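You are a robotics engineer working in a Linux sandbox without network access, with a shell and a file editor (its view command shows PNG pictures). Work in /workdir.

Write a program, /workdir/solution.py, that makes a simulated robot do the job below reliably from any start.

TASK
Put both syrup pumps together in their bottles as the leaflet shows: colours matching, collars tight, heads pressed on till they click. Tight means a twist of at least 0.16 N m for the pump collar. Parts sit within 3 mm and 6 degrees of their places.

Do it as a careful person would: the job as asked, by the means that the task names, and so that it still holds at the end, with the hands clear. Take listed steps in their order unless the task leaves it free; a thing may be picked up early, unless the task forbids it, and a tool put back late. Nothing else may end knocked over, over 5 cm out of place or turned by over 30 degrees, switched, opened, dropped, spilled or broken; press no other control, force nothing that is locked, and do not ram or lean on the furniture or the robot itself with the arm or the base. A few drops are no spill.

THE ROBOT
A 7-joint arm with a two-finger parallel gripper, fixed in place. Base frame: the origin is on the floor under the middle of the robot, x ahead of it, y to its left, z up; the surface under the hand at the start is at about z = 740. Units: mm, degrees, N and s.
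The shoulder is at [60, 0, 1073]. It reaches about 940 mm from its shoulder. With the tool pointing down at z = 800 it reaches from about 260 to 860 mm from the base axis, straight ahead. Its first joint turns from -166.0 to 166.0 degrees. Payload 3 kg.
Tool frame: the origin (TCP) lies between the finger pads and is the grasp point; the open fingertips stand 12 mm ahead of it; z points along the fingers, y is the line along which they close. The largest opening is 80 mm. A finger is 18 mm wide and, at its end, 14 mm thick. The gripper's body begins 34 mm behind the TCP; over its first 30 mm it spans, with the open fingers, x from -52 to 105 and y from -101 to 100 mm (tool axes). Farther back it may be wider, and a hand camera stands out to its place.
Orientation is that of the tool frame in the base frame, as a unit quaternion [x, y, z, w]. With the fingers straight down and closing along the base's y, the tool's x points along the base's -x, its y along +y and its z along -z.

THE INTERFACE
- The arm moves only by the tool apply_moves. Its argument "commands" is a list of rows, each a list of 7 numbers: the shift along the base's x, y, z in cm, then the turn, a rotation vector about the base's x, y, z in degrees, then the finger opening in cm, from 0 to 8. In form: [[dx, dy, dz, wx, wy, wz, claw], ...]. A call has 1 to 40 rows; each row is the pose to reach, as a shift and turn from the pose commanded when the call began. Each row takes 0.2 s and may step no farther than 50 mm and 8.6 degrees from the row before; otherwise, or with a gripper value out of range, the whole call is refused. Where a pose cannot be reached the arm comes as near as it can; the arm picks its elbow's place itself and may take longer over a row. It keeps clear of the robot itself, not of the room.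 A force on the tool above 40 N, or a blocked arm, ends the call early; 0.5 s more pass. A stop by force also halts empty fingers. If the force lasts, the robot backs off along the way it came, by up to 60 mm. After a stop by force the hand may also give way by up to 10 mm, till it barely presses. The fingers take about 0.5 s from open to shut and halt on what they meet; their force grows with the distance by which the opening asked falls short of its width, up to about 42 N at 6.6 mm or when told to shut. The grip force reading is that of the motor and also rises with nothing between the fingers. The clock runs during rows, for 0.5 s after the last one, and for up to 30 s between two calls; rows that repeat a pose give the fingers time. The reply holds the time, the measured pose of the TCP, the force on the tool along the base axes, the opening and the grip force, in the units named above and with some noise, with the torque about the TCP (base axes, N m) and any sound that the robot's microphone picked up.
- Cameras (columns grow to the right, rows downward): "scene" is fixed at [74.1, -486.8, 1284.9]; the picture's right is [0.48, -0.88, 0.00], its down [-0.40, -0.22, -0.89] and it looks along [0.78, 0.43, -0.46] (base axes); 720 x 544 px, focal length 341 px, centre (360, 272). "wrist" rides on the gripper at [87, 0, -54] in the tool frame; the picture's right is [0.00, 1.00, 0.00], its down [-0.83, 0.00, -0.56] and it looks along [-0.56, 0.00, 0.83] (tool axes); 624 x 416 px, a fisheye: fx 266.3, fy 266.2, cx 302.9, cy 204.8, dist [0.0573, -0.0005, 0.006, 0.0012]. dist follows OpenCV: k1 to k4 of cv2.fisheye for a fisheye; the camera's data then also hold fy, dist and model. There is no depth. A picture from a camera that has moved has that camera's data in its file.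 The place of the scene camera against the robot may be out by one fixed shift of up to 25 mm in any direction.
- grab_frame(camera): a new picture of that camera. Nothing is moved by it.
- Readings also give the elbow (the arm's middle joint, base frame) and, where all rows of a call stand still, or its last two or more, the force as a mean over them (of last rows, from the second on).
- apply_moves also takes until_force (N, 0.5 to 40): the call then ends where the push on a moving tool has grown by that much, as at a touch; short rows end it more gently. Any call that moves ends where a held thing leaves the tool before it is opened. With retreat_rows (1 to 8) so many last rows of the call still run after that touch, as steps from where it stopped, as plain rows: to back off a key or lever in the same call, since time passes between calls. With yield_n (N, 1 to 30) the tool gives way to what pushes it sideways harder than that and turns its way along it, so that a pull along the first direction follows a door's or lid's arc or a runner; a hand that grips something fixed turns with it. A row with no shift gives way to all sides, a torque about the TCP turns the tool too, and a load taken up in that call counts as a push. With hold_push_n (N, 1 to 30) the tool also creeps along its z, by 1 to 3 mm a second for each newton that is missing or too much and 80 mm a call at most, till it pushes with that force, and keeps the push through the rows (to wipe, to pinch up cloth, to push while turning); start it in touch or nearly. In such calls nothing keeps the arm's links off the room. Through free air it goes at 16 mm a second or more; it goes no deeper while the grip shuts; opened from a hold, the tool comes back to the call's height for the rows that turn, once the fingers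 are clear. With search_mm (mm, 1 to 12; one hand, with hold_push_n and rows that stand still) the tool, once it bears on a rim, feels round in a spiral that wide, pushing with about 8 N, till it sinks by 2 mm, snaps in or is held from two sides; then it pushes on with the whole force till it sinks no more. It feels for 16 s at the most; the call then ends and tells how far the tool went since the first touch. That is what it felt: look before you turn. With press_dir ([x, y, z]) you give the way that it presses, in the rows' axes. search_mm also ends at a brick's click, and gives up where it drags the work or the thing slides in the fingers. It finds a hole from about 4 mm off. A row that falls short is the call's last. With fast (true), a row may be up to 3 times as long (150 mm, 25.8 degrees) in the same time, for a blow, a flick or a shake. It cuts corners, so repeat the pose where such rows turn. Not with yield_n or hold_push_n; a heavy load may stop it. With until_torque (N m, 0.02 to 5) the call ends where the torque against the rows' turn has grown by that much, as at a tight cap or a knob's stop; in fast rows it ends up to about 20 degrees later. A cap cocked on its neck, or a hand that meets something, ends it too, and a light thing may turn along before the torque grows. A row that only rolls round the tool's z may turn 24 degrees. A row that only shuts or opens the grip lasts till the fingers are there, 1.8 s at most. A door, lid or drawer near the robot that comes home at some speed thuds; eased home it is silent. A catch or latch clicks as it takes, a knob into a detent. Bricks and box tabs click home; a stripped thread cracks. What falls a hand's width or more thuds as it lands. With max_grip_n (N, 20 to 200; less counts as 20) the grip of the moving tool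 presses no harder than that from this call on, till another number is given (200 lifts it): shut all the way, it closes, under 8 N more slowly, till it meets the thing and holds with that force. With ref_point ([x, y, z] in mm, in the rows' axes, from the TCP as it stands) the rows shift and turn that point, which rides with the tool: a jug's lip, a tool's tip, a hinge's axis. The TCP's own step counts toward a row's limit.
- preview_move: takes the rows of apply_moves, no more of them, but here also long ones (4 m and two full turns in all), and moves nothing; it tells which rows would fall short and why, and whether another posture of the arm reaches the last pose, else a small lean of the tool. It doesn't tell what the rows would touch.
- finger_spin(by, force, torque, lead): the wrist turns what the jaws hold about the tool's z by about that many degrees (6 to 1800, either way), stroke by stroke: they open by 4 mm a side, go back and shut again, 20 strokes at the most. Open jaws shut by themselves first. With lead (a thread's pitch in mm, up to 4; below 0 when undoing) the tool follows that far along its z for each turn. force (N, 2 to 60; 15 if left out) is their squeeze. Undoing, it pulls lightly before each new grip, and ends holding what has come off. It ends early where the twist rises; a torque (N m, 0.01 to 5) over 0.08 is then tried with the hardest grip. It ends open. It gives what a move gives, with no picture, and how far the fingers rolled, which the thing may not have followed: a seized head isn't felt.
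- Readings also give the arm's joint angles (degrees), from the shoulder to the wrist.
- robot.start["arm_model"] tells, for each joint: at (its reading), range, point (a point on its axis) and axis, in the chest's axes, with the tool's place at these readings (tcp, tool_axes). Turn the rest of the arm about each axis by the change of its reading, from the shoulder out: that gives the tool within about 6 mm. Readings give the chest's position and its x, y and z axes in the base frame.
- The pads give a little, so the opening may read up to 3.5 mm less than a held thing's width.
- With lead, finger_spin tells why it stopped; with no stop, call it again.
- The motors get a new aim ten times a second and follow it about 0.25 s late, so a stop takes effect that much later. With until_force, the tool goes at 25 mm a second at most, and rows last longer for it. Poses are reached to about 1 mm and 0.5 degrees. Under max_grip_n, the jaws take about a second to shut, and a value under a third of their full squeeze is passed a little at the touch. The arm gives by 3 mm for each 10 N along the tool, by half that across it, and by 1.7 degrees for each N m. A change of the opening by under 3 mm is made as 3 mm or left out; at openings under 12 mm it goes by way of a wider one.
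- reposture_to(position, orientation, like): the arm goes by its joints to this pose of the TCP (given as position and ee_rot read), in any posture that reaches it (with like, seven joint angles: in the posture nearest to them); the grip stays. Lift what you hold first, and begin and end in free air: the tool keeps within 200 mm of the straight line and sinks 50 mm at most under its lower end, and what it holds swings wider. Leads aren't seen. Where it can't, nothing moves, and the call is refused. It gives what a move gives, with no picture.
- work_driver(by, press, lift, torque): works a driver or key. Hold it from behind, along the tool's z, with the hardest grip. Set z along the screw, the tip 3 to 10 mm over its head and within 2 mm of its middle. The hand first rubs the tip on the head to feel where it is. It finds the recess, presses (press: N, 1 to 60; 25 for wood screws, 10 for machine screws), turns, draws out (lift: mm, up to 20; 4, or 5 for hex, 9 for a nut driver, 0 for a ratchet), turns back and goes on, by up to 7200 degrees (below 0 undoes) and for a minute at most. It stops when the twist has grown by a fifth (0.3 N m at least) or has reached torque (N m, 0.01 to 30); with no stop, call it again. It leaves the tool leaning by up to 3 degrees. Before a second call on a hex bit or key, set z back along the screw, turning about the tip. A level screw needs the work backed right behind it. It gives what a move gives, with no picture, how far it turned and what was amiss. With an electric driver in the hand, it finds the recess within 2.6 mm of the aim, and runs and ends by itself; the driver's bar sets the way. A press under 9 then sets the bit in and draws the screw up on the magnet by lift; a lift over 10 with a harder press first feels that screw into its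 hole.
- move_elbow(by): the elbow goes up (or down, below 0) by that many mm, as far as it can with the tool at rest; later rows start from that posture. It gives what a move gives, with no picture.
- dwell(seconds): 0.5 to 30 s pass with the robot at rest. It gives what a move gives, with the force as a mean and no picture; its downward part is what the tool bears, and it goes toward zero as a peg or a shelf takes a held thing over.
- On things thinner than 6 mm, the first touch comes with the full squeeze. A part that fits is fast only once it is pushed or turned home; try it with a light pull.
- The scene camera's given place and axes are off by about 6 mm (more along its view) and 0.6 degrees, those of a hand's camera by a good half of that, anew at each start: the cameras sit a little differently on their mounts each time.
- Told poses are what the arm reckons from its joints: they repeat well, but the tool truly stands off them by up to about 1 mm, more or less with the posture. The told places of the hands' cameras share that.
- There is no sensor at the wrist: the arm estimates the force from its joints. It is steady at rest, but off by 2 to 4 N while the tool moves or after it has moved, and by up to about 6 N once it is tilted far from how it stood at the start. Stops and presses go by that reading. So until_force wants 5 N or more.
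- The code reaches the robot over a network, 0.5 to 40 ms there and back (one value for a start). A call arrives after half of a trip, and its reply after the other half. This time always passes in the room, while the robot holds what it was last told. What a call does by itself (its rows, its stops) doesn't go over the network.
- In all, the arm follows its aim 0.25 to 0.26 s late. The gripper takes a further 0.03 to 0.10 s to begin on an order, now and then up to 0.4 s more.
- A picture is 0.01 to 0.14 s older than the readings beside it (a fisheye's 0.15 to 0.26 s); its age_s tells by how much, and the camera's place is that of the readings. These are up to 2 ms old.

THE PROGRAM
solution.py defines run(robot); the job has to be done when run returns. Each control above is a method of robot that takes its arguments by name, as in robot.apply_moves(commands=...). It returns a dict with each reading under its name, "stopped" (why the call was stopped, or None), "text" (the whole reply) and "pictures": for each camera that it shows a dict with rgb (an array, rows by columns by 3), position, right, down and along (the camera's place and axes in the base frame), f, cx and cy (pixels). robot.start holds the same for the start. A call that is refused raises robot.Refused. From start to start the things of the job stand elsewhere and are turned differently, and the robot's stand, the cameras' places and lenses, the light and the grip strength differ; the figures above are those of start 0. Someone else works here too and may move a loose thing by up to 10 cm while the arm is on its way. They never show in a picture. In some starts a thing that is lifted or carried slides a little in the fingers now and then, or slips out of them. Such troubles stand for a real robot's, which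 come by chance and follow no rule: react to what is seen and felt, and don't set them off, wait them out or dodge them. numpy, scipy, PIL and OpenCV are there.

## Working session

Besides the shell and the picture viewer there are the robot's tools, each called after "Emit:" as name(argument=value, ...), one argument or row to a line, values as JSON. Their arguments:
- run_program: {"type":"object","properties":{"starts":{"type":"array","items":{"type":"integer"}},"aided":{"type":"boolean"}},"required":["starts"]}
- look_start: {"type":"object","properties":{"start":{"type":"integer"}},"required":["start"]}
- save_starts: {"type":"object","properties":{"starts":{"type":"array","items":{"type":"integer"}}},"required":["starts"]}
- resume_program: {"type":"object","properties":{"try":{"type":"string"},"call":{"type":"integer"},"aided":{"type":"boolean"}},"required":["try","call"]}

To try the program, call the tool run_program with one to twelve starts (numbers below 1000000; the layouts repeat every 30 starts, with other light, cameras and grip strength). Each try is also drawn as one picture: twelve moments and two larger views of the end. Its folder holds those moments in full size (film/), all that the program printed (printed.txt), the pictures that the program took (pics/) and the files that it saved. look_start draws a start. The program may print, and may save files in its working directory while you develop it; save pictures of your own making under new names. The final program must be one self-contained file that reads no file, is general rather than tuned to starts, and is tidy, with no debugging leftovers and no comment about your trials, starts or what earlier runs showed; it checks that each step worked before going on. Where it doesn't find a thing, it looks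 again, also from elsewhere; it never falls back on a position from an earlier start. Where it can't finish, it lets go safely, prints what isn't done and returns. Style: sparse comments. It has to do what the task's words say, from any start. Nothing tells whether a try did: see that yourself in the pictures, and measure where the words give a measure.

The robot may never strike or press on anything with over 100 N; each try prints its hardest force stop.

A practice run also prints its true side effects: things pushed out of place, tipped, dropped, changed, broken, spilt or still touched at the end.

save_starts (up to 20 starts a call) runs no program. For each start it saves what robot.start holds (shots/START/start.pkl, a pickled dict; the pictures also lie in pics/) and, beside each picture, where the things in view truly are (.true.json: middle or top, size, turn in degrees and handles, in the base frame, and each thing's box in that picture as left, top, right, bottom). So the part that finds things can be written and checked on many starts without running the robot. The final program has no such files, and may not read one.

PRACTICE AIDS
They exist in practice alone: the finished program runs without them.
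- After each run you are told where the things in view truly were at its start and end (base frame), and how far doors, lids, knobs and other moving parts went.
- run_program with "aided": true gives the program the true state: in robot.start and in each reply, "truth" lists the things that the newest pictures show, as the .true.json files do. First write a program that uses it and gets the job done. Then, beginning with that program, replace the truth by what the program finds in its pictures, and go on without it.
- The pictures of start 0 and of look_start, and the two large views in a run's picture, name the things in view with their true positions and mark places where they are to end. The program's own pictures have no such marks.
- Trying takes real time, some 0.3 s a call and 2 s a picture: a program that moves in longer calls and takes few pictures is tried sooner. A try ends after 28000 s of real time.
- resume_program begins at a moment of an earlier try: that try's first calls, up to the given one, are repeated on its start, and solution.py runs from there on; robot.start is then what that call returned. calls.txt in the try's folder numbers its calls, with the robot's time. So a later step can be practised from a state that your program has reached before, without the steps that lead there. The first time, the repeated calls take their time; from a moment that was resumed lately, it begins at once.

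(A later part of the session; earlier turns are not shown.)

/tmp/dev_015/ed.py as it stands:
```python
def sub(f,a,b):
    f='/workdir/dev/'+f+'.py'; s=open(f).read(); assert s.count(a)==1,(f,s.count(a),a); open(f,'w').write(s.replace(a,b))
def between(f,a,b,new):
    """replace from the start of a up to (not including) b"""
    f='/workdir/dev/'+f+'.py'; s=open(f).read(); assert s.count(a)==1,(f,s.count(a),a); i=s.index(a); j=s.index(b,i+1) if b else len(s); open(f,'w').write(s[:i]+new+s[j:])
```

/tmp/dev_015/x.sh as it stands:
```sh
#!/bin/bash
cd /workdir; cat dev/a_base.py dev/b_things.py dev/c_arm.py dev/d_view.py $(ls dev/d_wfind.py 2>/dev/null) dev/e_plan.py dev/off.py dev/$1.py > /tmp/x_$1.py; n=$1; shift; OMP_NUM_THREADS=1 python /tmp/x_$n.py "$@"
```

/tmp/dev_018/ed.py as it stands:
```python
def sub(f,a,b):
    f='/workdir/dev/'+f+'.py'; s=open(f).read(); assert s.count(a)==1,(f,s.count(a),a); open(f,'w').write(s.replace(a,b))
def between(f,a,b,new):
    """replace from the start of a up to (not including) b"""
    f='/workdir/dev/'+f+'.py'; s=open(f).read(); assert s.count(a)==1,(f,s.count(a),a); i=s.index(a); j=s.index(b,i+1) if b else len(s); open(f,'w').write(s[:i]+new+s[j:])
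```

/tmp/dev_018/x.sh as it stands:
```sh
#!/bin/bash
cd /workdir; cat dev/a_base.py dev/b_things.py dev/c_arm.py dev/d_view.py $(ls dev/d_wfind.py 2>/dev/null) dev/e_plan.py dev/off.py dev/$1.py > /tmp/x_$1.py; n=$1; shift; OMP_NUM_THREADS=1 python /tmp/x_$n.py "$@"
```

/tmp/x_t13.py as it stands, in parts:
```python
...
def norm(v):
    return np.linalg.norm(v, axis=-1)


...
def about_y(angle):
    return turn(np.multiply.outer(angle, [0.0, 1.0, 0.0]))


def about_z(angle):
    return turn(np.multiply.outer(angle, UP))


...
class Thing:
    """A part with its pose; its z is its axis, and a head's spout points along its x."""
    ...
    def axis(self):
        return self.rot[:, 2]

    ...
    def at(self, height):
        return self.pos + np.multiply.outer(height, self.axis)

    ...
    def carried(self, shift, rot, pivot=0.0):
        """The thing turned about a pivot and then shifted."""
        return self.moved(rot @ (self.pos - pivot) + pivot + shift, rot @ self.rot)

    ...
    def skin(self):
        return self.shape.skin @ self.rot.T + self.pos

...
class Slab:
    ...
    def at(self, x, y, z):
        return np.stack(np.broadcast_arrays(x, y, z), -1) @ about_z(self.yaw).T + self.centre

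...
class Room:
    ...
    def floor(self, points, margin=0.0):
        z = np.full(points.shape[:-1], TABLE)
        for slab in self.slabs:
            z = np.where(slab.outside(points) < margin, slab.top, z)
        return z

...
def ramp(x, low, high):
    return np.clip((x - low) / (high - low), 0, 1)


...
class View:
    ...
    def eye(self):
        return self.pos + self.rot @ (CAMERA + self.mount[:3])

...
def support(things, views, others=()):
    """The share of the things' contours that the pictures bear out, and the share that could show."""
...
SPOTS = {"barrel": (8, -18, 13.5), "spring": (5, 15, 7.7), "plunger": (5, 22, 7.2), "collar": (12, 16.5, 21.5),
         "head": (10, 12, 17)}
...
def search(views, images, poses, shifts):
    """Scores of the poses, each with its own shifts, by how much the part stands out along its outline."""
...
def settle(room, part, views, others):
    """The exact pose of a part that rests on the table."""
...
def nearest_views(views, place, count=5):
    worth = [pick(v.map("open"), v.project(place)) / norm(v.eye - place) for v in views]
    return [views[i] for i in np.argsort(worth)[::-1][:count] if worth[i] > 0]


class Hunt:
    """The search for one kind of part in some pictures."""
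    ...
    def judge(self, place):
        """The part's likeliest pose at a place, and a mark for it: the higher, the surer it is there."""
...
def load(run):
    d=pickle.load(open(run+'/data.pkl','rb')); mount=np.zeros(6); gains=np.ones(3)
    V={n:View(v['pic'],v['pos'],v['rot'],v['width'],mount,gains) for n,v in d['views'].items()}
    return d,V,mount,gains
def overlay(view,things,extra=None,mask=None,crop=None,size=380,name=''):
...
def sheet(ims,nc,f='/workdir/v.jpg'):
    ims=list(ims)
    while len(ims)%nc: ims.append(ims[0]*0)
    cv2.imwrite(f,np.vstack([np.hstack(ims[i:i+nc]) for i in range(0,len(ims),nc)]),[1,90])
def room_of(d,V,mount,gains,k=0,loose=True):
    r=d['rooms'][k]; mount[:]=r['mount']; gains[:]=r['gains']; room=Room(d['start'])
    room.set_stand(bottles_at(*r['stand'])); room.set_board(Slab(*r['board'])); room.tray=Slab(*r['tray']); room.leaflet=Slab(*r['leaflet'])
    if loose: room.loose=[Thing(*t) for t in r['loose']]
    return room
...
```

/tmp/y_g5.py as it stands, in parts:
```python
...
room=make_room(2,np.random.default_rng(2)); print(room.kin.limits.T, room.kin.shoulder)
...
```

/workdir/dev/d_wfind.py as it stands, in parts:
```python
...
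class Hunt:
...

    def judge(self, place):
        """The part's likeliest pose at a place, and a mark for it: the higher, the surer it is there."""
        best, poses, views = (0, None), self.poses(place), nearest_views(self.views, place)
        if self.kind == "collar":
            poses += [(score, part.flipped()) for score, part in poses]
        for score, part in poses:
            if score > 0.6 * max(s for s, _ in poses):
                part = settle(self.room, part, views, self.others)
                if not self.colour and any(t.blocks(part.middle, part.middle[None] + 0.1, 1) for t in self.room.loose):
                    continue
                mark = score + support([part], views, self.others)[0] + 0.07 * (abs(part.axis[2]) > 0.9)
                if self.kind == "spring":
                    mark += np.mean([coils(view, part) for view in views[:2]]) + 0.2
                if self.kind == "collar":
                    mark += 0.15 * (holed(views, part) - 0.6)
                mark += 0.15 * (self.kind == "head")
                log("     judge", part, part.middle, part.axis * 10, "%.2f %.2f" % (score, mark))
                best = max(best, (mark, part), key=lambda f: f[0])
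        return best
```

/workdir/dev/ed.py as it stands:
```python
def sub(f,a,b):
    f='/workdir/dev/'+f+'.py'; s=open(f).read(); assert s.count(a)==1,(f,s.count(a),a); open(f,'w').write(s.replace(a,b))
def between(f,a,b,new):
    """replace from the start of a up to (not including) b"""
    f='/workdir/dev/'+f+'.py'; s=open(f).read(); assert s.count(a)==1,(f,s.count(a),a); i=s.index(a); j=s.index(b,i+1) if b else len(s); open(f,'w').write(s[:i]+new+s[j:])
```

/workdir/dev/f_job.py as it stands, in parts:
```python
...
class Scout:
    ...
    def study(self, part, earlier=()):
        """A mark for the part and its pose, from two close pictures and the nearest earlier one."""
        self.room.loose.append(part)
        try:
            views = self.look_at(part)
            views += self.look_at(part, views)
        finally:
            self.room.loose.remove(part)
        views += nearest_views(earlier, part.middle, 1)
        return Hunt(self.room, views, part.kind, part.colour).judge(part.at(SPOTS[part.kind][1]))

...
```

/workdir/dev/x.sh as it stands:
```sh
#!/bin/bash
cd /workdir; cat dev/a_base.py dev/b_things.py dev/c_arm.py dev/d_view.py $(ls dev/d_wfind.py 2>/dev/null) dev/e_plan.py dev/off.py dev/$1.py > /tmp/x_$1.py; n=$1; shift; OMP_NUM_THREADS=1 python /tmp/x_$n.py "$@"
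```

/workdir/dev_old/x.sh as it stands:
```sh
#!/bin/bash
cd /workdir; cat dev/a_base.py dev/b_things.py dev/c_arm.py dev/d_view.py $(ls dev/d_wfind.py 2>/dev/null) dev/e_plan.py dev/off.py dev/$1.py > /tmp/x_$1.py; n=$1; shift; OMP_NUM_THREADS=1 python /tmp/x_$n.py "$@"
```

```bash
cd /workdir; cat dev/c_arm.py | sed -n 1,345p
```

```text
# ---------------------------------------------------------------- arm

RUN_IN = 40.0


class Kinematics:
    def __init__(self, start):
        model, axes = start["arm_model"], np.array(start["chest axes"])
        self.at, self.limits = np.array(model["at"]), np.array(model["range"])
        self.points = start["chest position"] + np.array(model["point"]) @ axes
        self.axes = unit(np.array(model["axis"]) @ axes)
        self.tcp = start["chest position"] + np.array(model["tcp"]) @ axes
        self.rot = Rotation.from_matrix((np.array(model["tool_axes"]) @ axes).T).as_matrix()
        self.shoulder = self.points[0]

    def forward(self, q):
        """Tool positions and rotations, joint points and joint axes for rows of joint angles."""
        rot, shift = np.tile(np.eye(3), (len(q), 1, 1)), np.zeros((len(q), 3))
        points, axes = [], []
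        for point, axis, angle in zip(self.points, self.axes, (q - self.at).T):
            points.append(rot @ point + shift)
            axes.append(rot @ axis)
            rot = rot @ turn(angle[:, None] * axis)
            shift = points[-1] - rot @ point
        return rot @ self.tcp + shift, rot @ self.rot, np.stack(points, 1), np.stack(axes, 1)

    def toward(self, q, pos, rot):
        """How far the tool misses some poses, the Jacobians and their inverses."""
        p, r, points, axes = self.forward(q)
        miss = np.hstack([(pos - p) / 300, np.radians(turn_of(rot @ r.transpose(0, 2, 1)))])
        jac = np.concatenate([np.cross(axes, p[:, None] - points) / 300, axes], 2)
        return miss, jac, jac @ np.linalg.inv(jac.transpose(0, 2, 1) @ jac + 2e-4 * np.eye(6))

    def spare(self, q):
        return np.minimum(q - self.limits[:, 0], self.limits[:, 1] - q).min(1)

    def solve(self, pos, rot, roll=None):
        """Elbow-up joint angles, and the degrees that they have to spare (below 0: out of reach)."""
        q = np.tile([0.0, 20, 0, 100, 0, 60, 0], (len(pos), 1))
        q[:, 0] = heading(pos - 150 * rot[:, :, 2] - self.shoulder)
        low, high = self.limits.T.copy()
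        low[3], low[6], high[6] = 30, -1e3, 1e3
        q[:, 6] = turn_of(self.forward(q)[1].transpose(0, 2, 1) @ rot)[:, 2]
        for step in range(28):
            miss, jac, inverse = self.toward(q, pos, rot)
            wish = np.zeros_like(q)
            if step < 20:
                wish[:, 2] = -0.5 * q[:, 2]
                wish = np.radians(wish + np.maximum(low + 15 - q, 0) - np.maximum(q - high + 15, 0))
            miss_left = miss - (wish[:, None] @ jac)[:, 0]
            change = np.degrees((inverse @ miss_left[..., None])[..., 0] + wish)
            q = np.clip(q + change / np.maximum(1, np.abs(change).max(1, keepdims=True) / 20), low, high)
        roll = self.limits[6].mean() if roll is None else roll
        q[:, 6] = roll + wrap(q[:, 6] - roll)
        return q, np.where(norm(miss) < 0.002, np.minimum(self.spare(q), q[:, 3] - 30), -1.0)

    def drift(self, q, pos, rot):
        """The postures that the arm takes by itself along a row of poses."""
        postures = [q]
        for p, r in zip(pos, rot):
            miss, _, inverse = self.toward(postures[-1][None], p, r)
            postures.append(postures[-1] + np.degrees(inverse[0] @ miss[0]))
        return np.array(postures[1:])


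def hand_boxes(opening, camera=True, fingers=True):
    """Centres and half sizes of boxes round the hand in the tool frame, with room to spare."""
    w = opening / 2
    boxes = [(-20.5, 20.5, -104, 104, -80, -32), (-33, 33, -106, 106, -130, -72)]
    if camera:
        boxes += [(-55, -20, -22, 22, -95, -42), (72, 116, -19, 19, -90, -43), (25, 90, -12, 12, -104, -62)]
    if fingers:
        for a, b, z0, z1, x in ((w, w + 15, -9, 12.5, 10), (w + 8, w + 22, -17, -7, 11), (w + 3, w + 29, -34, -16, 12)):
            boxes += [(-x, x, a, b, z0, z1), (-x, x, -b, -a, z0, z1)]
    boxes = np.array(boxes, float).reshape(-1, 3, 2)
    return boxes.mean(2), (boxes[..., 1] - boxes[..., 0]) / 2


def box_gap(cloud, pos, rot, centres, halves, far):
    """Per tool pose, the distance of boxes that ride on the tool from a cloud of points."""
    low, high = (centres - halves).min(0) - far, (centres + halves).max(0) + far
    reach = norm(np.maximum(-low, high))
    cloud = cloud[((cloud > pos.min(0) - reach) & (cloud < pos.max(0) + reach)).all(1)]
    cloud = np.vstack([cloud, [0, 0, 0]]).astype(np.float32)[None]
    centres, halves = (v.T[..., None].astype(np.float32) for v in (centres, halves))
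    gap = np.full(len(pos), far)
    for i, (p, r) in enumerate(zip(pos, rot)):
        near = cv2.transform(cloud, np.column_stack([r.T, -p @ r]))
        x, y, z = np.abs(near[cv2.inRange(near, low, high) > 0].T.copy()[:, None] - centres) - halves
        gap[i] = np.maximum(np.maximum(x, y), z).min(initial=far)
    return gap


class Room:
    """What stands on the table, for keeping clear of it."""

    def __init__(self, start):
        self.kin, self.lens = Kinematics(start), np.array(start["pictures"]["scene"]["position"])
        self.board = self.tray = self.plate = self.leaflet = None
        self.stacks, self.holders, self.loose, self.last_seen, self.failed = {}, [], [], {}, []

    @property
    def slabs(self):
        return [slab for slab in (self.plate, self.tray, self.board) if slab is not None]

    @property
    def things(self):
        return [t for stack in self.stacks.values() for t in stack] + self.holders + self.loose

    @property
    def bottles(self):
        return [stack[0] for stack in self.stacks.values()]

    @property
    def stand(self):
        """The bottles, followed by what shows on them."""
        return self.bottles + [t for stack in self.stacks.values() for t in stack[1:] if t.kind != "spring"]

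    def set_stand(self, things):
        """Puts the bottles in new places; what is fitted in them goes along."""
        for new in things[:2]:
            old, *fitted = self.stacks.get(new.colour, [new])
            fitted = [t.carried(new.pos - old.pos, new.rot @ old.rot.T, old.pos) for t in fitted]
            self.stacks[new.colour] = [new, *fitted]
        self.plate = Slab(*stand_pose(things), (240, 120), TRAY)

    def set_board(self, board):
        self.board, self.holders = board, holders(board)

    def forget(self, part):
        self.loose = [t for t in self.loose if t is not part]
        self.last_seen[part.kind, part.colour] = part.middle

    @contextlib.contextmanager
    def without(self, part):
        self.loose.remove(part)
        try:
            yield
        finally:
            self.loose.append(part)

    def besides(self, *things):
        return [t for t in self.things if t not in things]

    def floor(self, points, margin=0.0):
        z = np.full(points.shape[:-1], TABLE)
        for slab in self.slabs:
            z = np.where(slab.outside(points) < margin, slab.top, z)
        return z

    def points(self, skip=()):
        parts = [t.skin() for t in self.besides(*skip)] + [self.lens + 25 * np.vstack([np.eye(3), -np.eye(3)])]
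        if self.leaflet is not None:
            parts += [leaflet_skin(self.leaflet), self.tray.rim(4) + 9 * UP, self.board.rim(4)]
        return np.concatenate(parts)

    def height(self, pos, rot, opening, held=None):
        """Per pose, how high the hand and its load are over the table."""
        centres, halves = hand_boxes(opening)
        corners = (centres[:, None] + halves[:, None] * list(itertools.product((-1, 1), repeat=3))).reshape(-1, 3)
        if held is not None:
            corners = np.vstack([corners, held.skin()[::7]])
        corners = corners @ rot.transpose(0, 2, 1) + pos[:, None]
        return (corners[..., 2] - self.floor(corners, 1.0)).min(1)

    def hand_gap(self, pos, rot, opening, skip=(), held=None, far=30.0):
        """Per pose, the distance of the hand and its load from all things."""
        centres, halves = hand_boxes(opening)
        if held is not None:
            radius, height = np.array([(r, h) for r, a, b in held.shape.solid
                                       for h in np.linspace(a, b, int((b - a) / 12) + 2)]).T
            centres = np.vstack([centres, held.at(height)])
            halves = np.vstack([halves, np.outer(radius + 28 * (held.kind == "head"), np.ones(3))])
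        return box_gap(self.points(skip), pos, rot, centres, halves, far)

    def arm_gap(self, q):
        """Per posture, the distance of wrist and forearm from all things and the table."""
        pos, rot, joints, axes = self.kin.forward(q)
        wrist, elbow, z = joints[:, 5], joints[:, 3], rot[:, :, 2]
        back = axes[:, 4] * np.sign(((elbow - wrist) * axes[:, 4]).sum(1, keepdims=True))
        balls = [(pos - 140 * z, 56), (pos - 200 * z, 56), (pos - 245 * z, 52), (pos + rot @ [-45, -45, -140], 40)]
        balls += [(wrist + t * back, 60) for t in (0, 190, 250, 310)]
        for side in (-1, 1):
            balls += [(wrist + 75 * side * axes[:, 5] + t * back, r) for t, r in ((0, 58), (70, 50), (130, 50))]
            balls += [(elbow + 52 * side * axes[:, 3], 62), ((elbow + wrist + 310 * back) / 2 + 30 * side * axes[:, 3], 60)]
        cloud = self.points()
        cloud = np.vstack([cloud[cloud[:, 2] > 790][::2], cloud[np.abs(cloud[:, 2] - 778) < 12][::7]])
        gaps = []
        for centre, radius in balls:
            squares = (centre ** 2).sum(1)[:, None] + (cloud ** 2).sum(1) - 2 * centre @ cloud.T
            gaps.append(np.minimum(np.sqrt(np.abs(squares.min(1))), centre[:, 2] - 764) - radius)
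        return np.min(gaps, 0)

    def gap(self, q, opening, held=None):
        pos, rot = self.kin.forward(q)[:2]
        return np.min([self.hand_gap(pos, rot, opening, held=held), self.height(pos, rot, opening, held),
                       self.arm_gap(q)], 0)

    def route(self, start, goal, opening, held=None):
        """Joint angles along a free way between two postures."""
        ends = np.array([start, goal])
        pos, rot = self.kin.forward(ends)[:2]
        end_gap = self.gap(ends, opening, held)
        stops = [[start], [goal]]
        for side in (0, 1):
            inward = unit((self.kin.shoulder - pos[side]) * [1, 1, 0])
            rise, pull = grid([25, 60, 130, 220, 320], [0, 40, 100])
            q, spare = self.kin.solve(pos[side] + rise[:, None] * UP + pull[:, None] * inward,
                                      np.tile(rot[side], (len(rise), 1, 1)), ends[side, 6])
            for h in np.unique(rise):
                stops[side] += list(q[(rise == h) & (spare > 2)][:1])
        best = (-np.inf, None)
        for i, j in sorted(itertools.product(range(len(stops[0])), range(len(stops[1]))), key=sum):
            knots = stops[0][:i + 1] + stops[1][j::-1]
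            path = np.vstack([np.linspace(a, b, int((np.abs(b - a) / [2, 2, 3, 2, 5, 4, 6]).max()) + 2)[1:]
                              for a, b in zip(knots, knots[1:])])
            away = norm(self.kin.forward(path)[0][:, None] - pos)
            gap = self.gap(path, opening, held)
            slack = (gap - np.minimum(24, (end_gap + 0.15 * away).min(1))).min()
            if slack > -3:
                return path
            if (gap > np.minimum(8, (end_gap + 0.05 * away).min(1)) - 3).all() and slack > best[0] + 1:
                best = (slack, path)
        if best[1] is None:
            raise Unreachable("no free way for the arm")
        return best[1]


class Arm:
    def __init__(self, robot, room):
        self.robot, self.room, self.kin = robot, room, room.kin
        self.held = self.grip = None
        self.read(robot.start)
        self.opening = min(80.0, self.width)

    def read(self, reply):
        self.reply = reply
        self.pos = np.array(reply["position"], float)
        self.rot = Rotation.from_quat(reply["ee_rot"]).as_matrix()
        self.aim = self.pos, self.rot
        self.q = np.array(reply["joint angles"], float)
        self.force = np.array(reply.get("mean force", reply["contact_force"]), float)
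        self.width = reply["width"]
        if self.held is not None and self.width < min(self.grip - 3, 5):
            part, self.held = self.held.carried(self.pos, self.rot), None
            log("DROP", reply["stopped"], self.pos, self.width)
            self.room.last_seen[part.kind, part.colour] = part.middle
            raise Dropped(f"the {part} slipped out")
        return reply["stopped"]

    def rows(self, poses, pressing=False, **options):
        """Runs one row for each pose; tells why they were stopped, if they were."""
        p0, r0 = self.aim
        commands = [[*map(float, (p - p0) / 10), *map(float, turn_of(r @ r0.T)), self.opening / 10] for p, r in poses]
        stopped = self.read(self.robot.apply_moves(commands=commands, **options))
        p, r = poses[-1]
        if not stopped and (pressing or norm(self.pos - p) < 2):
            # the commanded pose is not told, so its estimate is drawn toward the measured one
            trust = 0 if pressing else 0.25
            self.aim = p + trust * (self.pos - p), turn(trust * turn_of(self.rot @ r.T)) @ r
        log("  rows", len(poses), options or "", self.pos, "off", self.pos - p, "F", self.force, "w", self.width, "t", self.reply["clock"], "AG", self.room.arm_gap(self.q[None])[0] if self.room.leaflet else 0, (stopped or "")[:90], self.reply.get("heard", ""))
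        return stopped

    def follow(self, poses, step=45.0, **options):
        """Moves through the poses and rests at the last."""
        fine, (p0, r0) = [], self.aim
        for p1, r1 in poses:
            swing = turn_of(r1 @ r0.T)
            n = int(max(norm(p1 - p0) / step, norm(swing) / 8) * 4) + 1
            fine += [(p0 + (p1 - p0) * k / n, turn(swing * k / n) @ r0) for k in range(1, n + 1)]
            p0, r0 = p1, r1
        batch = []
        for pose, after in zip(fine, fine[1:] + [None]):
            p0, r0 = batch[-1] if batch else self.aim
            if after and norm(after[0] - p0) < step and norm(turn_of(after[1] @ r0.T)) < 8:
                continue
            batch.append(pose)
            if after is None or len(batch) >= 38 or norm(turn_of(pose[1] @ self.aim[1].T)) > 165:
                stopped = self.rows(batch if after else batch + [pose], **options)
                if stopped or norm(self.pos - pose[0]) > 12:
                    return stopped or "fell short"
                batch = []
        return None

    def line(self, pos, rot=None, **options):
        return self.follow([(np.array(pos, float), self.aim[1] if rot is None else rot)], **options)

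    def shift(self, by, **options):
        return self.line(self.aim[0] + by, **options)

    def withdraw(self):
        """Draws the open hand back along its fingers, or straight up if the arm has no room for that."""
        pos, rot = self.aim
        back = pos - RUN_IN * rot[:, 2]
        q = self.kin.drift(self.q, np.linspace(pos, back, 6), [rot] * 6)
        gaps = self.room.arm_gap(q)
        free = self.kin.spare(q).min() > 2 and q[:, 3].min() > 32 and gaps.min() > min(30, gaps[0] - 3)
        self.line(back if free else pos + RUN_IN * UP, step=20)

    def travel(self, pos, rot):
        """Goes to a pose by a free way; where the elbow would stray, it is set right in free air."""
        room, kin = self.room, self.kin
        goal, spare = kin.solve(pos[None], rot[None])
        if spare[0] < 0:
            raise Unreachable("a place is out of reach")
        here, spare = kin.solve(self.pos[None], self.rot[None], self.q[6])
        width = self.opening if self.held is None else self.width
        path = room.route(here[0] if spare[0] > 0 else self.q, goal[0], width, self.held)
        while len(path):
            ps, rs = kin.forward(path)[:2]
            ps[-1], rs[-1] = pos, rot
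            real, cut = kin.drift(self.q, ps, rs), len(path)
            gap = room.arm_gap(real)
            astray = (gap < np.minimum(room.arm_gap(path), 45) - 7) | (kin.spare(real) < 2)
            astray |= np.abs(real - path)[:, 2] > np.where(gap < 90, 15, 30)
            if astray.any():
                free = np.flatnonzero(room.gap(path, width, self.held) > 20)
                cut = free[free <= astray.argmax()].max(initial=free.min(initial=cut))
            stopped = self.follow(list(zip(ps, rs))[:cut + 1], step=45 if self.held is None else 24)
            if stopped:
                self.rows([self.aim] * 2)
                raise Moved(f"the arm was held up ({stopped})")
            log("  travel planned", path[min(cut, len(path) - 1)].round(), "got", self.q.round(), "gap", room.arm_gap(self.q[None]))
            if cut < len(path):
                self.set_posture(path[cut])
            path = path[cut + 1:]
        if norm(self.pos - pos) > 1.5:
            self.line(pos, rot)
        if norm(self.pos - pos) > 5 or norm(turn_of(rot @ self.rot.T)) > 3:
            raise Trouble("the arm fell short")

    def set_posture(self, q):
        pos, rot = self.aim
        with contextlib.suppress(self.robot.Refused):
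            self.read(self.robot.reposture_to(position=pos.tolist(), like=q.tolist(),
                                              orientation=Rotation.from_matrix(rot).as_quat().tolist()))
        log("  posture", self.q.round(), self.pos - pos, self.reply["clock"], self.reply["stopped"])

    def fingers(self, opening, **options):
        self.opening = float(opening)
        return self.rows([self.aim] * 2, **options)
```

```bash
cd /workdir; cat > dev/t14.py <<'E'
def log(*a): pass
d,V,mount,gains=load('runs/020_start38'); room=room_of(d,V,mount,gains)
p=Thing('barrel',[0,0,0],about_z(-10.4)@about_y(97.5)); p=p.carried(np.array([832.6,268.6,761.6])-p.middle,np.eye(3))
ims=[]
for i in (10,11,12,13,14,15,53,54):
    v=V[i]
    ims.append(overlay(v,[],crop=(p.middle,90),name=str(i)))
    print(i,v.eye,norm(v.eye-p.middle),support([p],[v],room.things),[t['centre'] for t in d['views'][i]['truth'] if 'barrel' in t['name']])
sheet(ims,4)
E
dev/x.sh t14
```

```text
10 [779.4 248.3 953.8] 200.44306391278405 (np.float32(0.61294603), np.float64(0.22869955156848118)) [[660.0, 378.0, 761.0], [833.0, 268.0, 762.0]]
11 [695.5 160.  953.6] 259.724169736216 (np.float32(0.61160904), np.float64(0.9999999999941861)) [[660.0, 378.0, 761.0], [833.0, 268.0, 762.0]]
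12 [601.4 236.4 953.4] 302.1029241016947 (np.float32(0.47016788), np.float64(0.9999999999929579)) [[660.0, 378.0, 761.0], [833.0, 268.0, 762.0]]
13 [669.8 337.4 953.2] 260.62929043960753 (np.float32(0.43830338), np.float64(0.6993865030631939)) [[660.0, 378.0, 761.0], [833.0, 268.0, 762.0]]
14 [712.8 275.3 878. ] 167.16831466463756 (np.float32(0.48192123), np.float64(0.9999999999959017)) [[660.0, 378.0, 761.0], [833.0, 268.0, 762.0]]
15 [807.3 152.4 877.8] 166.28138011591 (np.float32(0.75079656), np.float64(0.9999999999961977)) [[660.0, 378.0, 761.0], [833.0, 268.0, 762.0]]
53 [713.4 275.6 877.1] 166.0886434151139 (np.float32(0.39185905), np.float64(0.9999999999959017)) [[755.0, -31.0, 819.0], [833.0, 268.0, 762.0]]
54 [780.  188.4 895.2] 164.53635738866228 (np.float32(0.45454013), np.float64(0.9999999999962825)) [[755.0, -31.0, 819.0], [833.0, 268.0, 762.0]]
```

View /workdir/v.jpg

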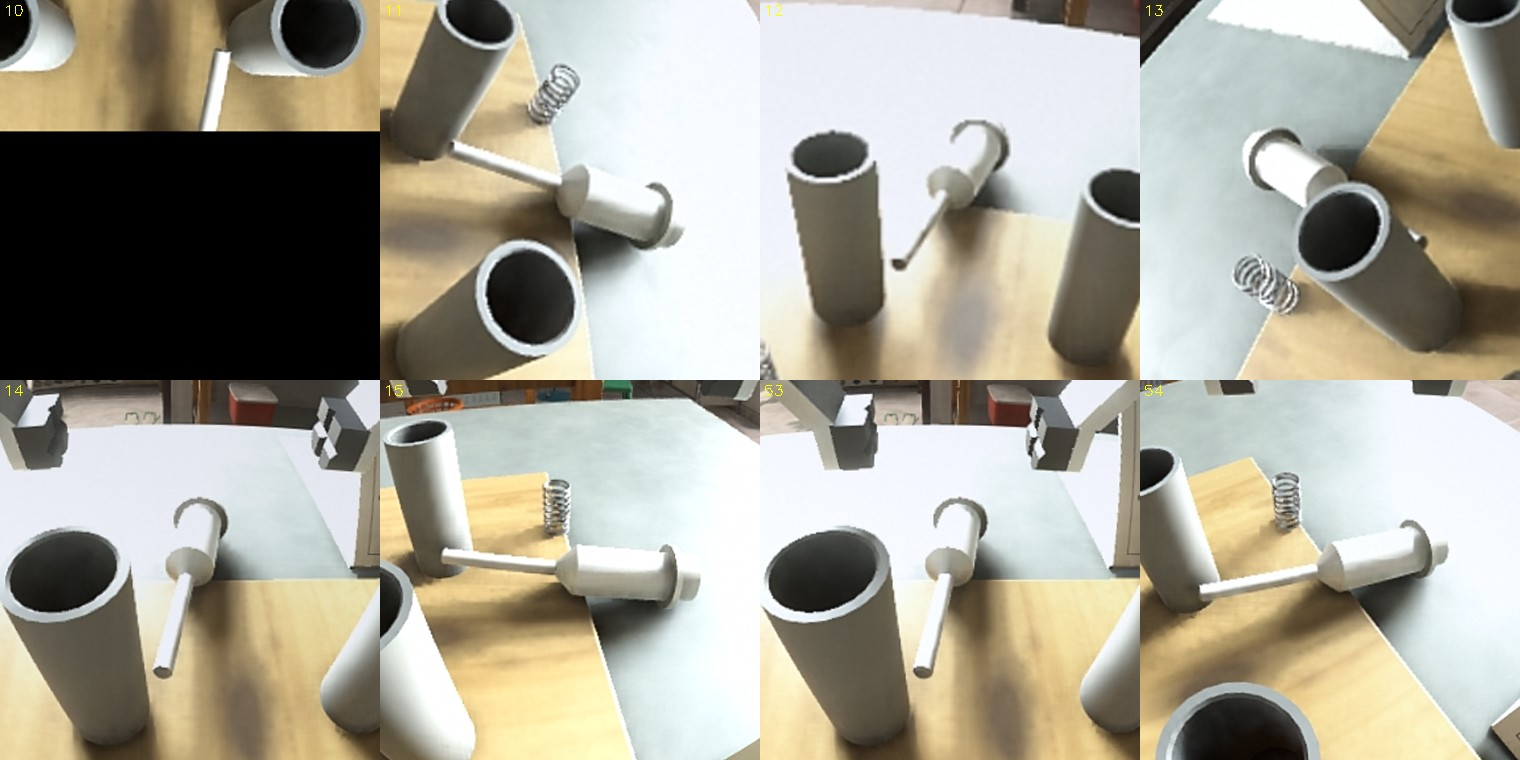

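```bash
cd /workdir/dev; python - <<'E'
from ed import *
sub('d_wfind','''    def judge(self, place):
        """The part's likeliest pose at a place, and a mark for it: the higher, the surer it is there."""
        best, poses, views = (0, None), self.poses(place), nearest_views(self.views, place)
''','''    def judge(self, place, guess=None):
        """The part's likeliest pose at a place, and a mark for it: the higher, the surer it is there."""
        best, poses, views = (0, None), self.poses(place), nearest_views(self.views, place)
        if guess and views:
            guess = settle(self.room, guess, views, self.others)
            poses.append((search(views, [self.images[v] for v in views], [guess], np.zeros((1, 1, 3))).max(), guess))
''')
sub('d_wfind','''                mark += 0.15 * (self.kind == "head")
''','''                mark += 0.15 * (self.kind in ("head", "barrel"))
''')
sub('f_job','''        views += nearest_views(earlier, part.middle, 1)
        return Hunt(self.room, views, part.kind, part.colour).judge(part.at(SPOTS[part.kind][1]))''','''        views += nearest_views(earlier, part.middle, 2)
        return Hunt(self.room, views, part.kind, part.colour).judge(part.at(SPOTS[part.kind][1]), part)''')
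sub('f_job','from two close pictures and the nearest earlier one.','from two close pictures and the nearest earlier ones.')
E
cat > t14.py <<'E'
d,V,mount,gains=load('runs/020_start38'); room=room_of(d,V,mount,gains)
room.loose=[t for t in room.loose if t.kind in('head','collar')]
for a,b in (((3,14),(14,15)),((42,53),(53,54))):
  early=[V[i] for i in range(*a)]
  h=Hunt(room,early,'barrel',None)
  mark,p=h.judge(np.array([860,264,760.]))
  for n in (1,2,3):
    views=[V[i] for i in b]+nearest_views(early,p.middle,n)
    print(n,[k for k in V if V[k] in views])
    m,q=Hunt(room,views,'barrel',None).judge(p.at(-18),p)
E
cd ..; dev/x.sh t14
```

```text
     judge barrel [832.3 269.7 761.2] [ 9.8 -1.8 -1.2] 0.42 1.27
1 [11, 14, 15]
     judge barrel [832.8 274.8 756.4] [ 9.6 -2.9 -0.2] 0.51 1.23
2 [11, 13, 14, 15]
     judge barrel [836.1 275.2 754.8] [ 9.7 -2.4 -0.7] 0.50 1.15
3 [11, 12, 13, 14, 15]
     judge barrel [832.5 273.  758. ] [ 9.7 -2.5 -0.6] 0.49 1.19
     judge barrel [832.6 270.2 760.7] [ 9.8 -1.9 -1.1] 0.46 1.28
1 [50, 53, 54]
     judge barrel [834.1 275.3 753.6] [ 9.6 -2.9  0.3] 0.53 1.33
2 [50, 52, 53, 54]
     judge barrel [833.5 274.7 754.6] [ 9.6 -2.8  0.1] 0.53 1.32
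3 [50, 51, 52, 53, 54]
     judge barrel [833.3 274.4 755. ] [ 9.6 -2.7  0.1] 0.52 1.29
```

```bash
cd /workdir; cat > dev/t14.py <<'E'
d,V,mount,gains=load('runs/020_start38'); room=room_of(d,V,mount,gains)
room.loose=[t for t in room.loose if t.kind in('head','collar')]
ims=[]
for a,b in (((3,14),(14,15)),((42,53),(53,54))):
  early=[V[i] for i in range(*a)]
  h=Hunt(room,early,'barrel',None)
  mark,p=h.judge(np.array([860,264,760.]))
  views=[V[i] for i in b]+nearest_views(early,p.middle,2)
  H=Hunt(room,views,'barrel',None)
  m,q=H.judge(p.at(-18))
  g=settle(room,p,views,H.others)
  for x in (p,g,q):
    print(x.middle,x.axis*10,'%.2f'%search(views,[H.images[v] for v in views],[x],np.zeros((1,1,3))).max(),'%.2f'%support([x],views,H.others)[0],['%.2f'%support([x],[v],H.others)[0] for v in views])
  for x in (g,q):
    ims+=[overlay(v,[x],crop=(p.middle,80)) for v in views]
sheet(ims,4)
E
dev/x.sh t14
```

```text
     judge barrel [832.3 269.7 761.2] [ 9.8 -1.8 -1.2] 0.42 1.27
     judge barrel [836.1 275.2 754.8] [ 9.7 -2.4 -0.7] 0.50 1.15
[832.3 269.7 761.2] [ 9.8 -1.8 -1.2] 0.07 0.76 ['0.76', '0.78', '0.70', '0.72']
[832.5 269.6 761.4] [ 9.8 -1.8 -1.3] 0.08 0.77 ['0.78', '0.78', '0.70', '0.73']
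[836.1 275.2 754.8] [ 9.7 -2.4 -0.7] 0.10 0.50 ['0.41', '0.66', '0.42', '0.33']
     judge barrel [832.6 270.2 760.7] [ 9.8 -1.9 -1.1] 0.46 1.28
     judge barrel [833.5 274.7 754.6] [ 9.6 -2.8  0.1] 0.53 1.32
[832.6 270.2 760.7] [ 9.8 -1.9 -1.1] 0.10 0.71 ['0.68', '0.73', '0.69', '0.67']
[833.4 269.6 761.4] [ 9.8 -1.8 -1.3] 0.11 0.76 ['0.78', '0.76', '0.70', '0.73']
[833.5 274.7 754.6] [ 9.6 -2.8  0.1] 0.06 0.65 ['0.43', '0.77', '0.72', '0.60']
```

View /workdir/v.jpg

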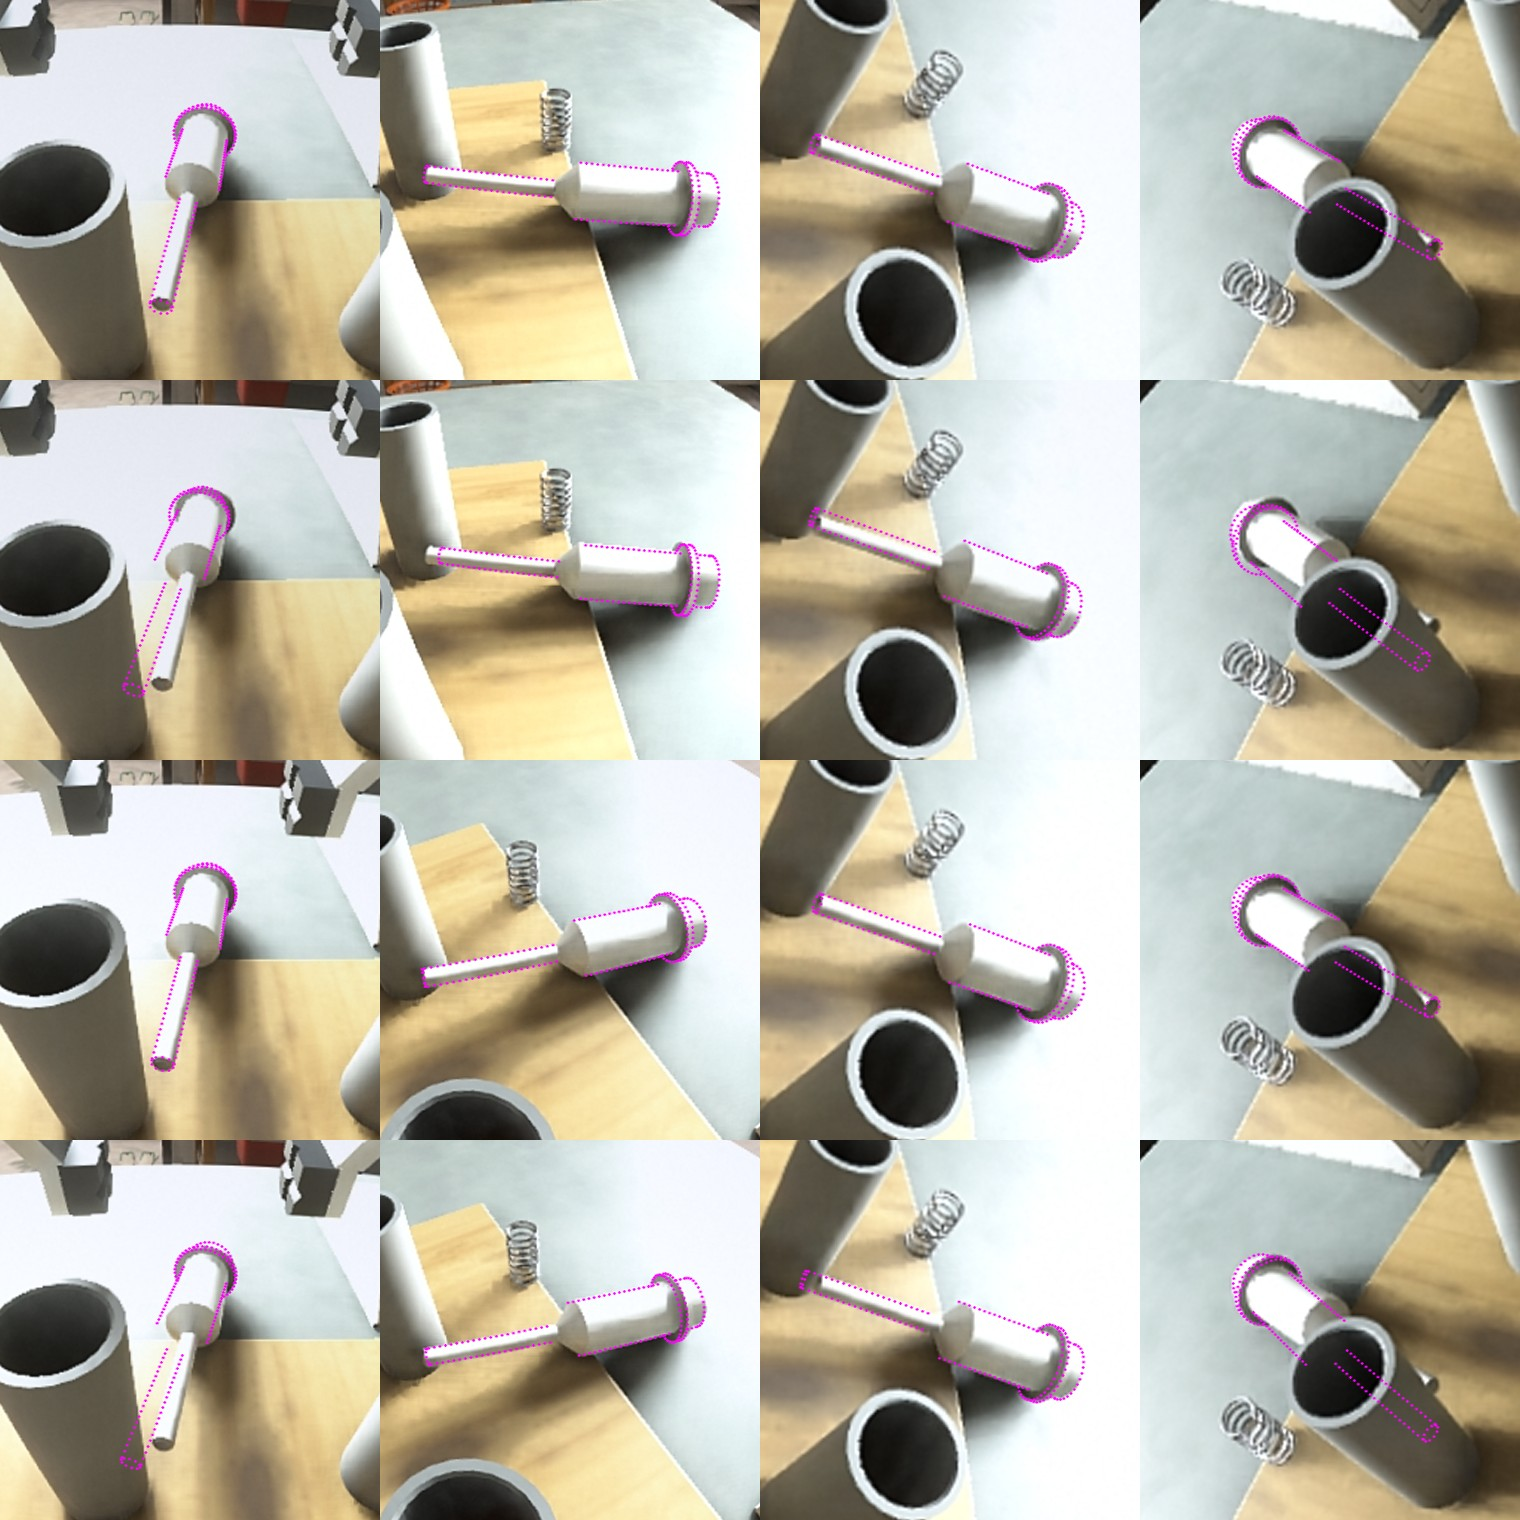

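```bash
cd /workdir/dev; python - <<'E'
from ed import *
sub('d_wfind','''        if guess and views:
            guess = settle(self.room, guess, views, self.others)
            poses.append((search(views, [self.images[v] for v in views], [guess], np.zeros((1, 1, 3))).max(), guess))
''','''        if guess and poses:
            poses.append((min(poses, key=lambda f: abs(abs(f[1].axis[2]) - abs(guess.axis[2])))[0], guess))
''')
sub('d_wfind','''                mark += 0.15 * (self.kind in ("head", "barrel"))
''','''                sunk = (self.room.floor(part.skin(), -3) - part.skin()[:, 2]).max()
                mark += 0.15 * (self.kind in ("head", "barrel")) - 0.2 * ramp(sunk, 3, 7)
''')
sub('d_wfind','''"%.2f %.2f" % (score, mark))''','''"%.2f %.2f" % (score, mark), "sunk", sunk)''')
E
cat > t14.py <<'E'
d,V,mount,gains=load('runs/020_start38'); room=room_of(d,V,mount,gains)
room.loose=[t for t in room.loose if t.kind in('head','collar')]
for a,b in (((3,14),(14,15)),((42,53),(53,54))):
  early=[V[i] for i in range(*a)]
  h=Hunt(room,early,'barrel',None)
  mark,p=h.judge(np.array([860,264,760.]))
  for n in (1,2,3):
    views=[V[i] for i in b]+nearest_views(early,p.middle,n)
    print(n,[k for k in V if V[k] in views])
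    m,q=Hunt(room,views,'barrel',None).judge(p.at(-18),p)
E
cd ..; dev/x.sh t14; (dev/x.sh t13 barrel 0 0 > /tmp/b0.txt &  cp dev/t13.py dev/t13b.py; dev/x.sh t13b barrel 1 0 > /tmp/b1.txt; wait); cat /tmp/b0.txt /tmp/b1.txt
```

```text
     judge barrel [832.3 269.7 761.2] [ 9.8 -1.8 -1.2] 0.42 1.27 sunk 0.7447533446186299
1 [11, 14, 15]
     judge barrel [832.8 274.8 756.4] [ 9.6 -2.9 -0.2] 0.51 1.16 sunk 4.403617027320706
     judge barrel [832.5 269.6 761.4] [ 9.8 -1.8 -1.3] 0.51 1.43 sunk 0.7733212481750797
2 [11, 13, 14, 15]
     judge barrel [836.1 275.2 754.8] [ 9.7 -2.4 -0.7] 0.50 1.02 sunk 5.500713448207989
     judge barrel [832.5 269.6 761.4] [ 9.8 -1.8 -1.3] 0.50 1.42 sunk 0.8147464737828614
3 [11, 12, 13, 14, 15]
     judge barrel [832.5 273.  758. ] [ 9.7 -2.5 -0.6] 0.49 1.19 sunk 2.8550002827580556
     judge barrel [833.  269.5 761.3] [ 9.8 -1.8 -1.3] 0.49 1.40 sunk 1.0267757542462732
     judge barrel [832.6 270.2 760.7] [ 9.8 -1.9 -1.1] 0.46 1.28 sunk 0.6986175701047159
1 [50, 53, 54]
     judge barrel [834.1 275.3 753.6] [ 9.6 -2.9  0.3] 0.53 1.13 sunk 7.141474714806009
     judge barrel [833.5 269.7 761.4] [ 9.8 -1.7 -1.3] 0.53 1.44 sunk 1.128015079658553
2 [50, 52, 53, 54]
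     judge barrel [833.5 274.7 754.6] [ 9.6 -2.8  0.1] 0.53 1.16 sunk 6.217026183370763
     judge barrel [833.4 269.6 761.4] [ 9.8 -1.8 -1.3] 0.53 1.44 sunk 1.0138838690980947
3 [50, 51, 52, 53, 54]
     judge barrel [833.3 274.4 755. ] [ 9.6 -2.7  0.1] 0.52 1.15 sunk 5.758972656199489
     judge barrel [833.4 269.7 761.4] [ 9.8 -1.7 -1.3] 0.52 1.41 sunk 1.0900424678177387
019_start11 2 #0 1.74 e0.5 | (near 0.85 e10) | #3 1.18 e1.8  false 0.59
019_start20 2 #0 1.72 e2.1 | #1 1.74 e1.2  false 0.76
019_start22 2 #0 1.90 e0.8 | #2 1.86 e0.9  false 0.71
019_start24 2 #0 1.71 e0.9 | #3 1.18 e3.3  false 0.78
019_start26 2 #0 1.56 e0.8 | (near 0.71 e15) | #4 1.22 e1.1  false 0.85
019_start28 2 #0 1.74 e0.9 | #1 1.61 e2.4 | (near 0.55 e33)  false 0.79
020_start30 2 #0 1.82 e1.0 | #1 1.75 e0.8 | (near 0.84 e10)  false 0.75
020_start32 2 #0 1.83 e1.0 | #1 1.61 e0.8 | (near 0.67 e20)  false 0.59
020_start36 2 #0 1.41 e1.5 | #1 1.24 e0.8  false 0.77
020_start38 2 #0 1.60 e1.6 | #1 1.31 e1.8 | (near 0.60 e16)  false 0.51
020_start40 2 #0 1.74 e0.9 | #1 1.68 e0.8 | (near 1.22 e11)  false 0.70
020_start54 2 #0 1.91 e0.7 | #2 1.53 e2.1  false 0.68
019_start18 2 #0 1.80 e0.5 | #1 1.72 e0.7 | (near 0.94 e8)  false 0.85
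019_start21 2 #0 1.79 e0.7 | #1 1.72 e0.9 | (near 0.90 e11)  false 0.47
019_start23 2 #0 1.67 e0.7 | (near 0.94 e10) | (near 0.76 e11)  false 0.55
019_start25 2 #0 1.92 e1.0 | #1 1.42 e0.7  false 0.86
019_start27 2 #0 1.64 e0.9 | (near 1.19 e12) | #3 1.48 e1.8  false 0.66
019_start29 2 #0 1.67 e1.0 | #1 1.54 e0.2  false 0.89
020_start31 2 #0 1.84 e1.1 | #2 1.69 e1.4 | (near 0.99 e11)  false 0.64
020_start33 2 #0 1.84 e1.0 | #3 1.22 e2.8 | (near 0.96 e13)  false 0.69
020_start37 2 #0 1.92 e0.8 | #2 1.56 e0.8 | (near 1.00 e6) | (near 0.84 e17)  false 0.62
020_start39 2 #0 1.91 e0.7 | #1 1.48 e0.3  false 0.79
020_start42 2 #0 1.84 e1.5 | #1 1.73 e1.4 | (near 1.18 e10)  false 0.48
020_start55 2 #0 1.89 e0.5 | #2 1.39 e1.1  false 0.91
```

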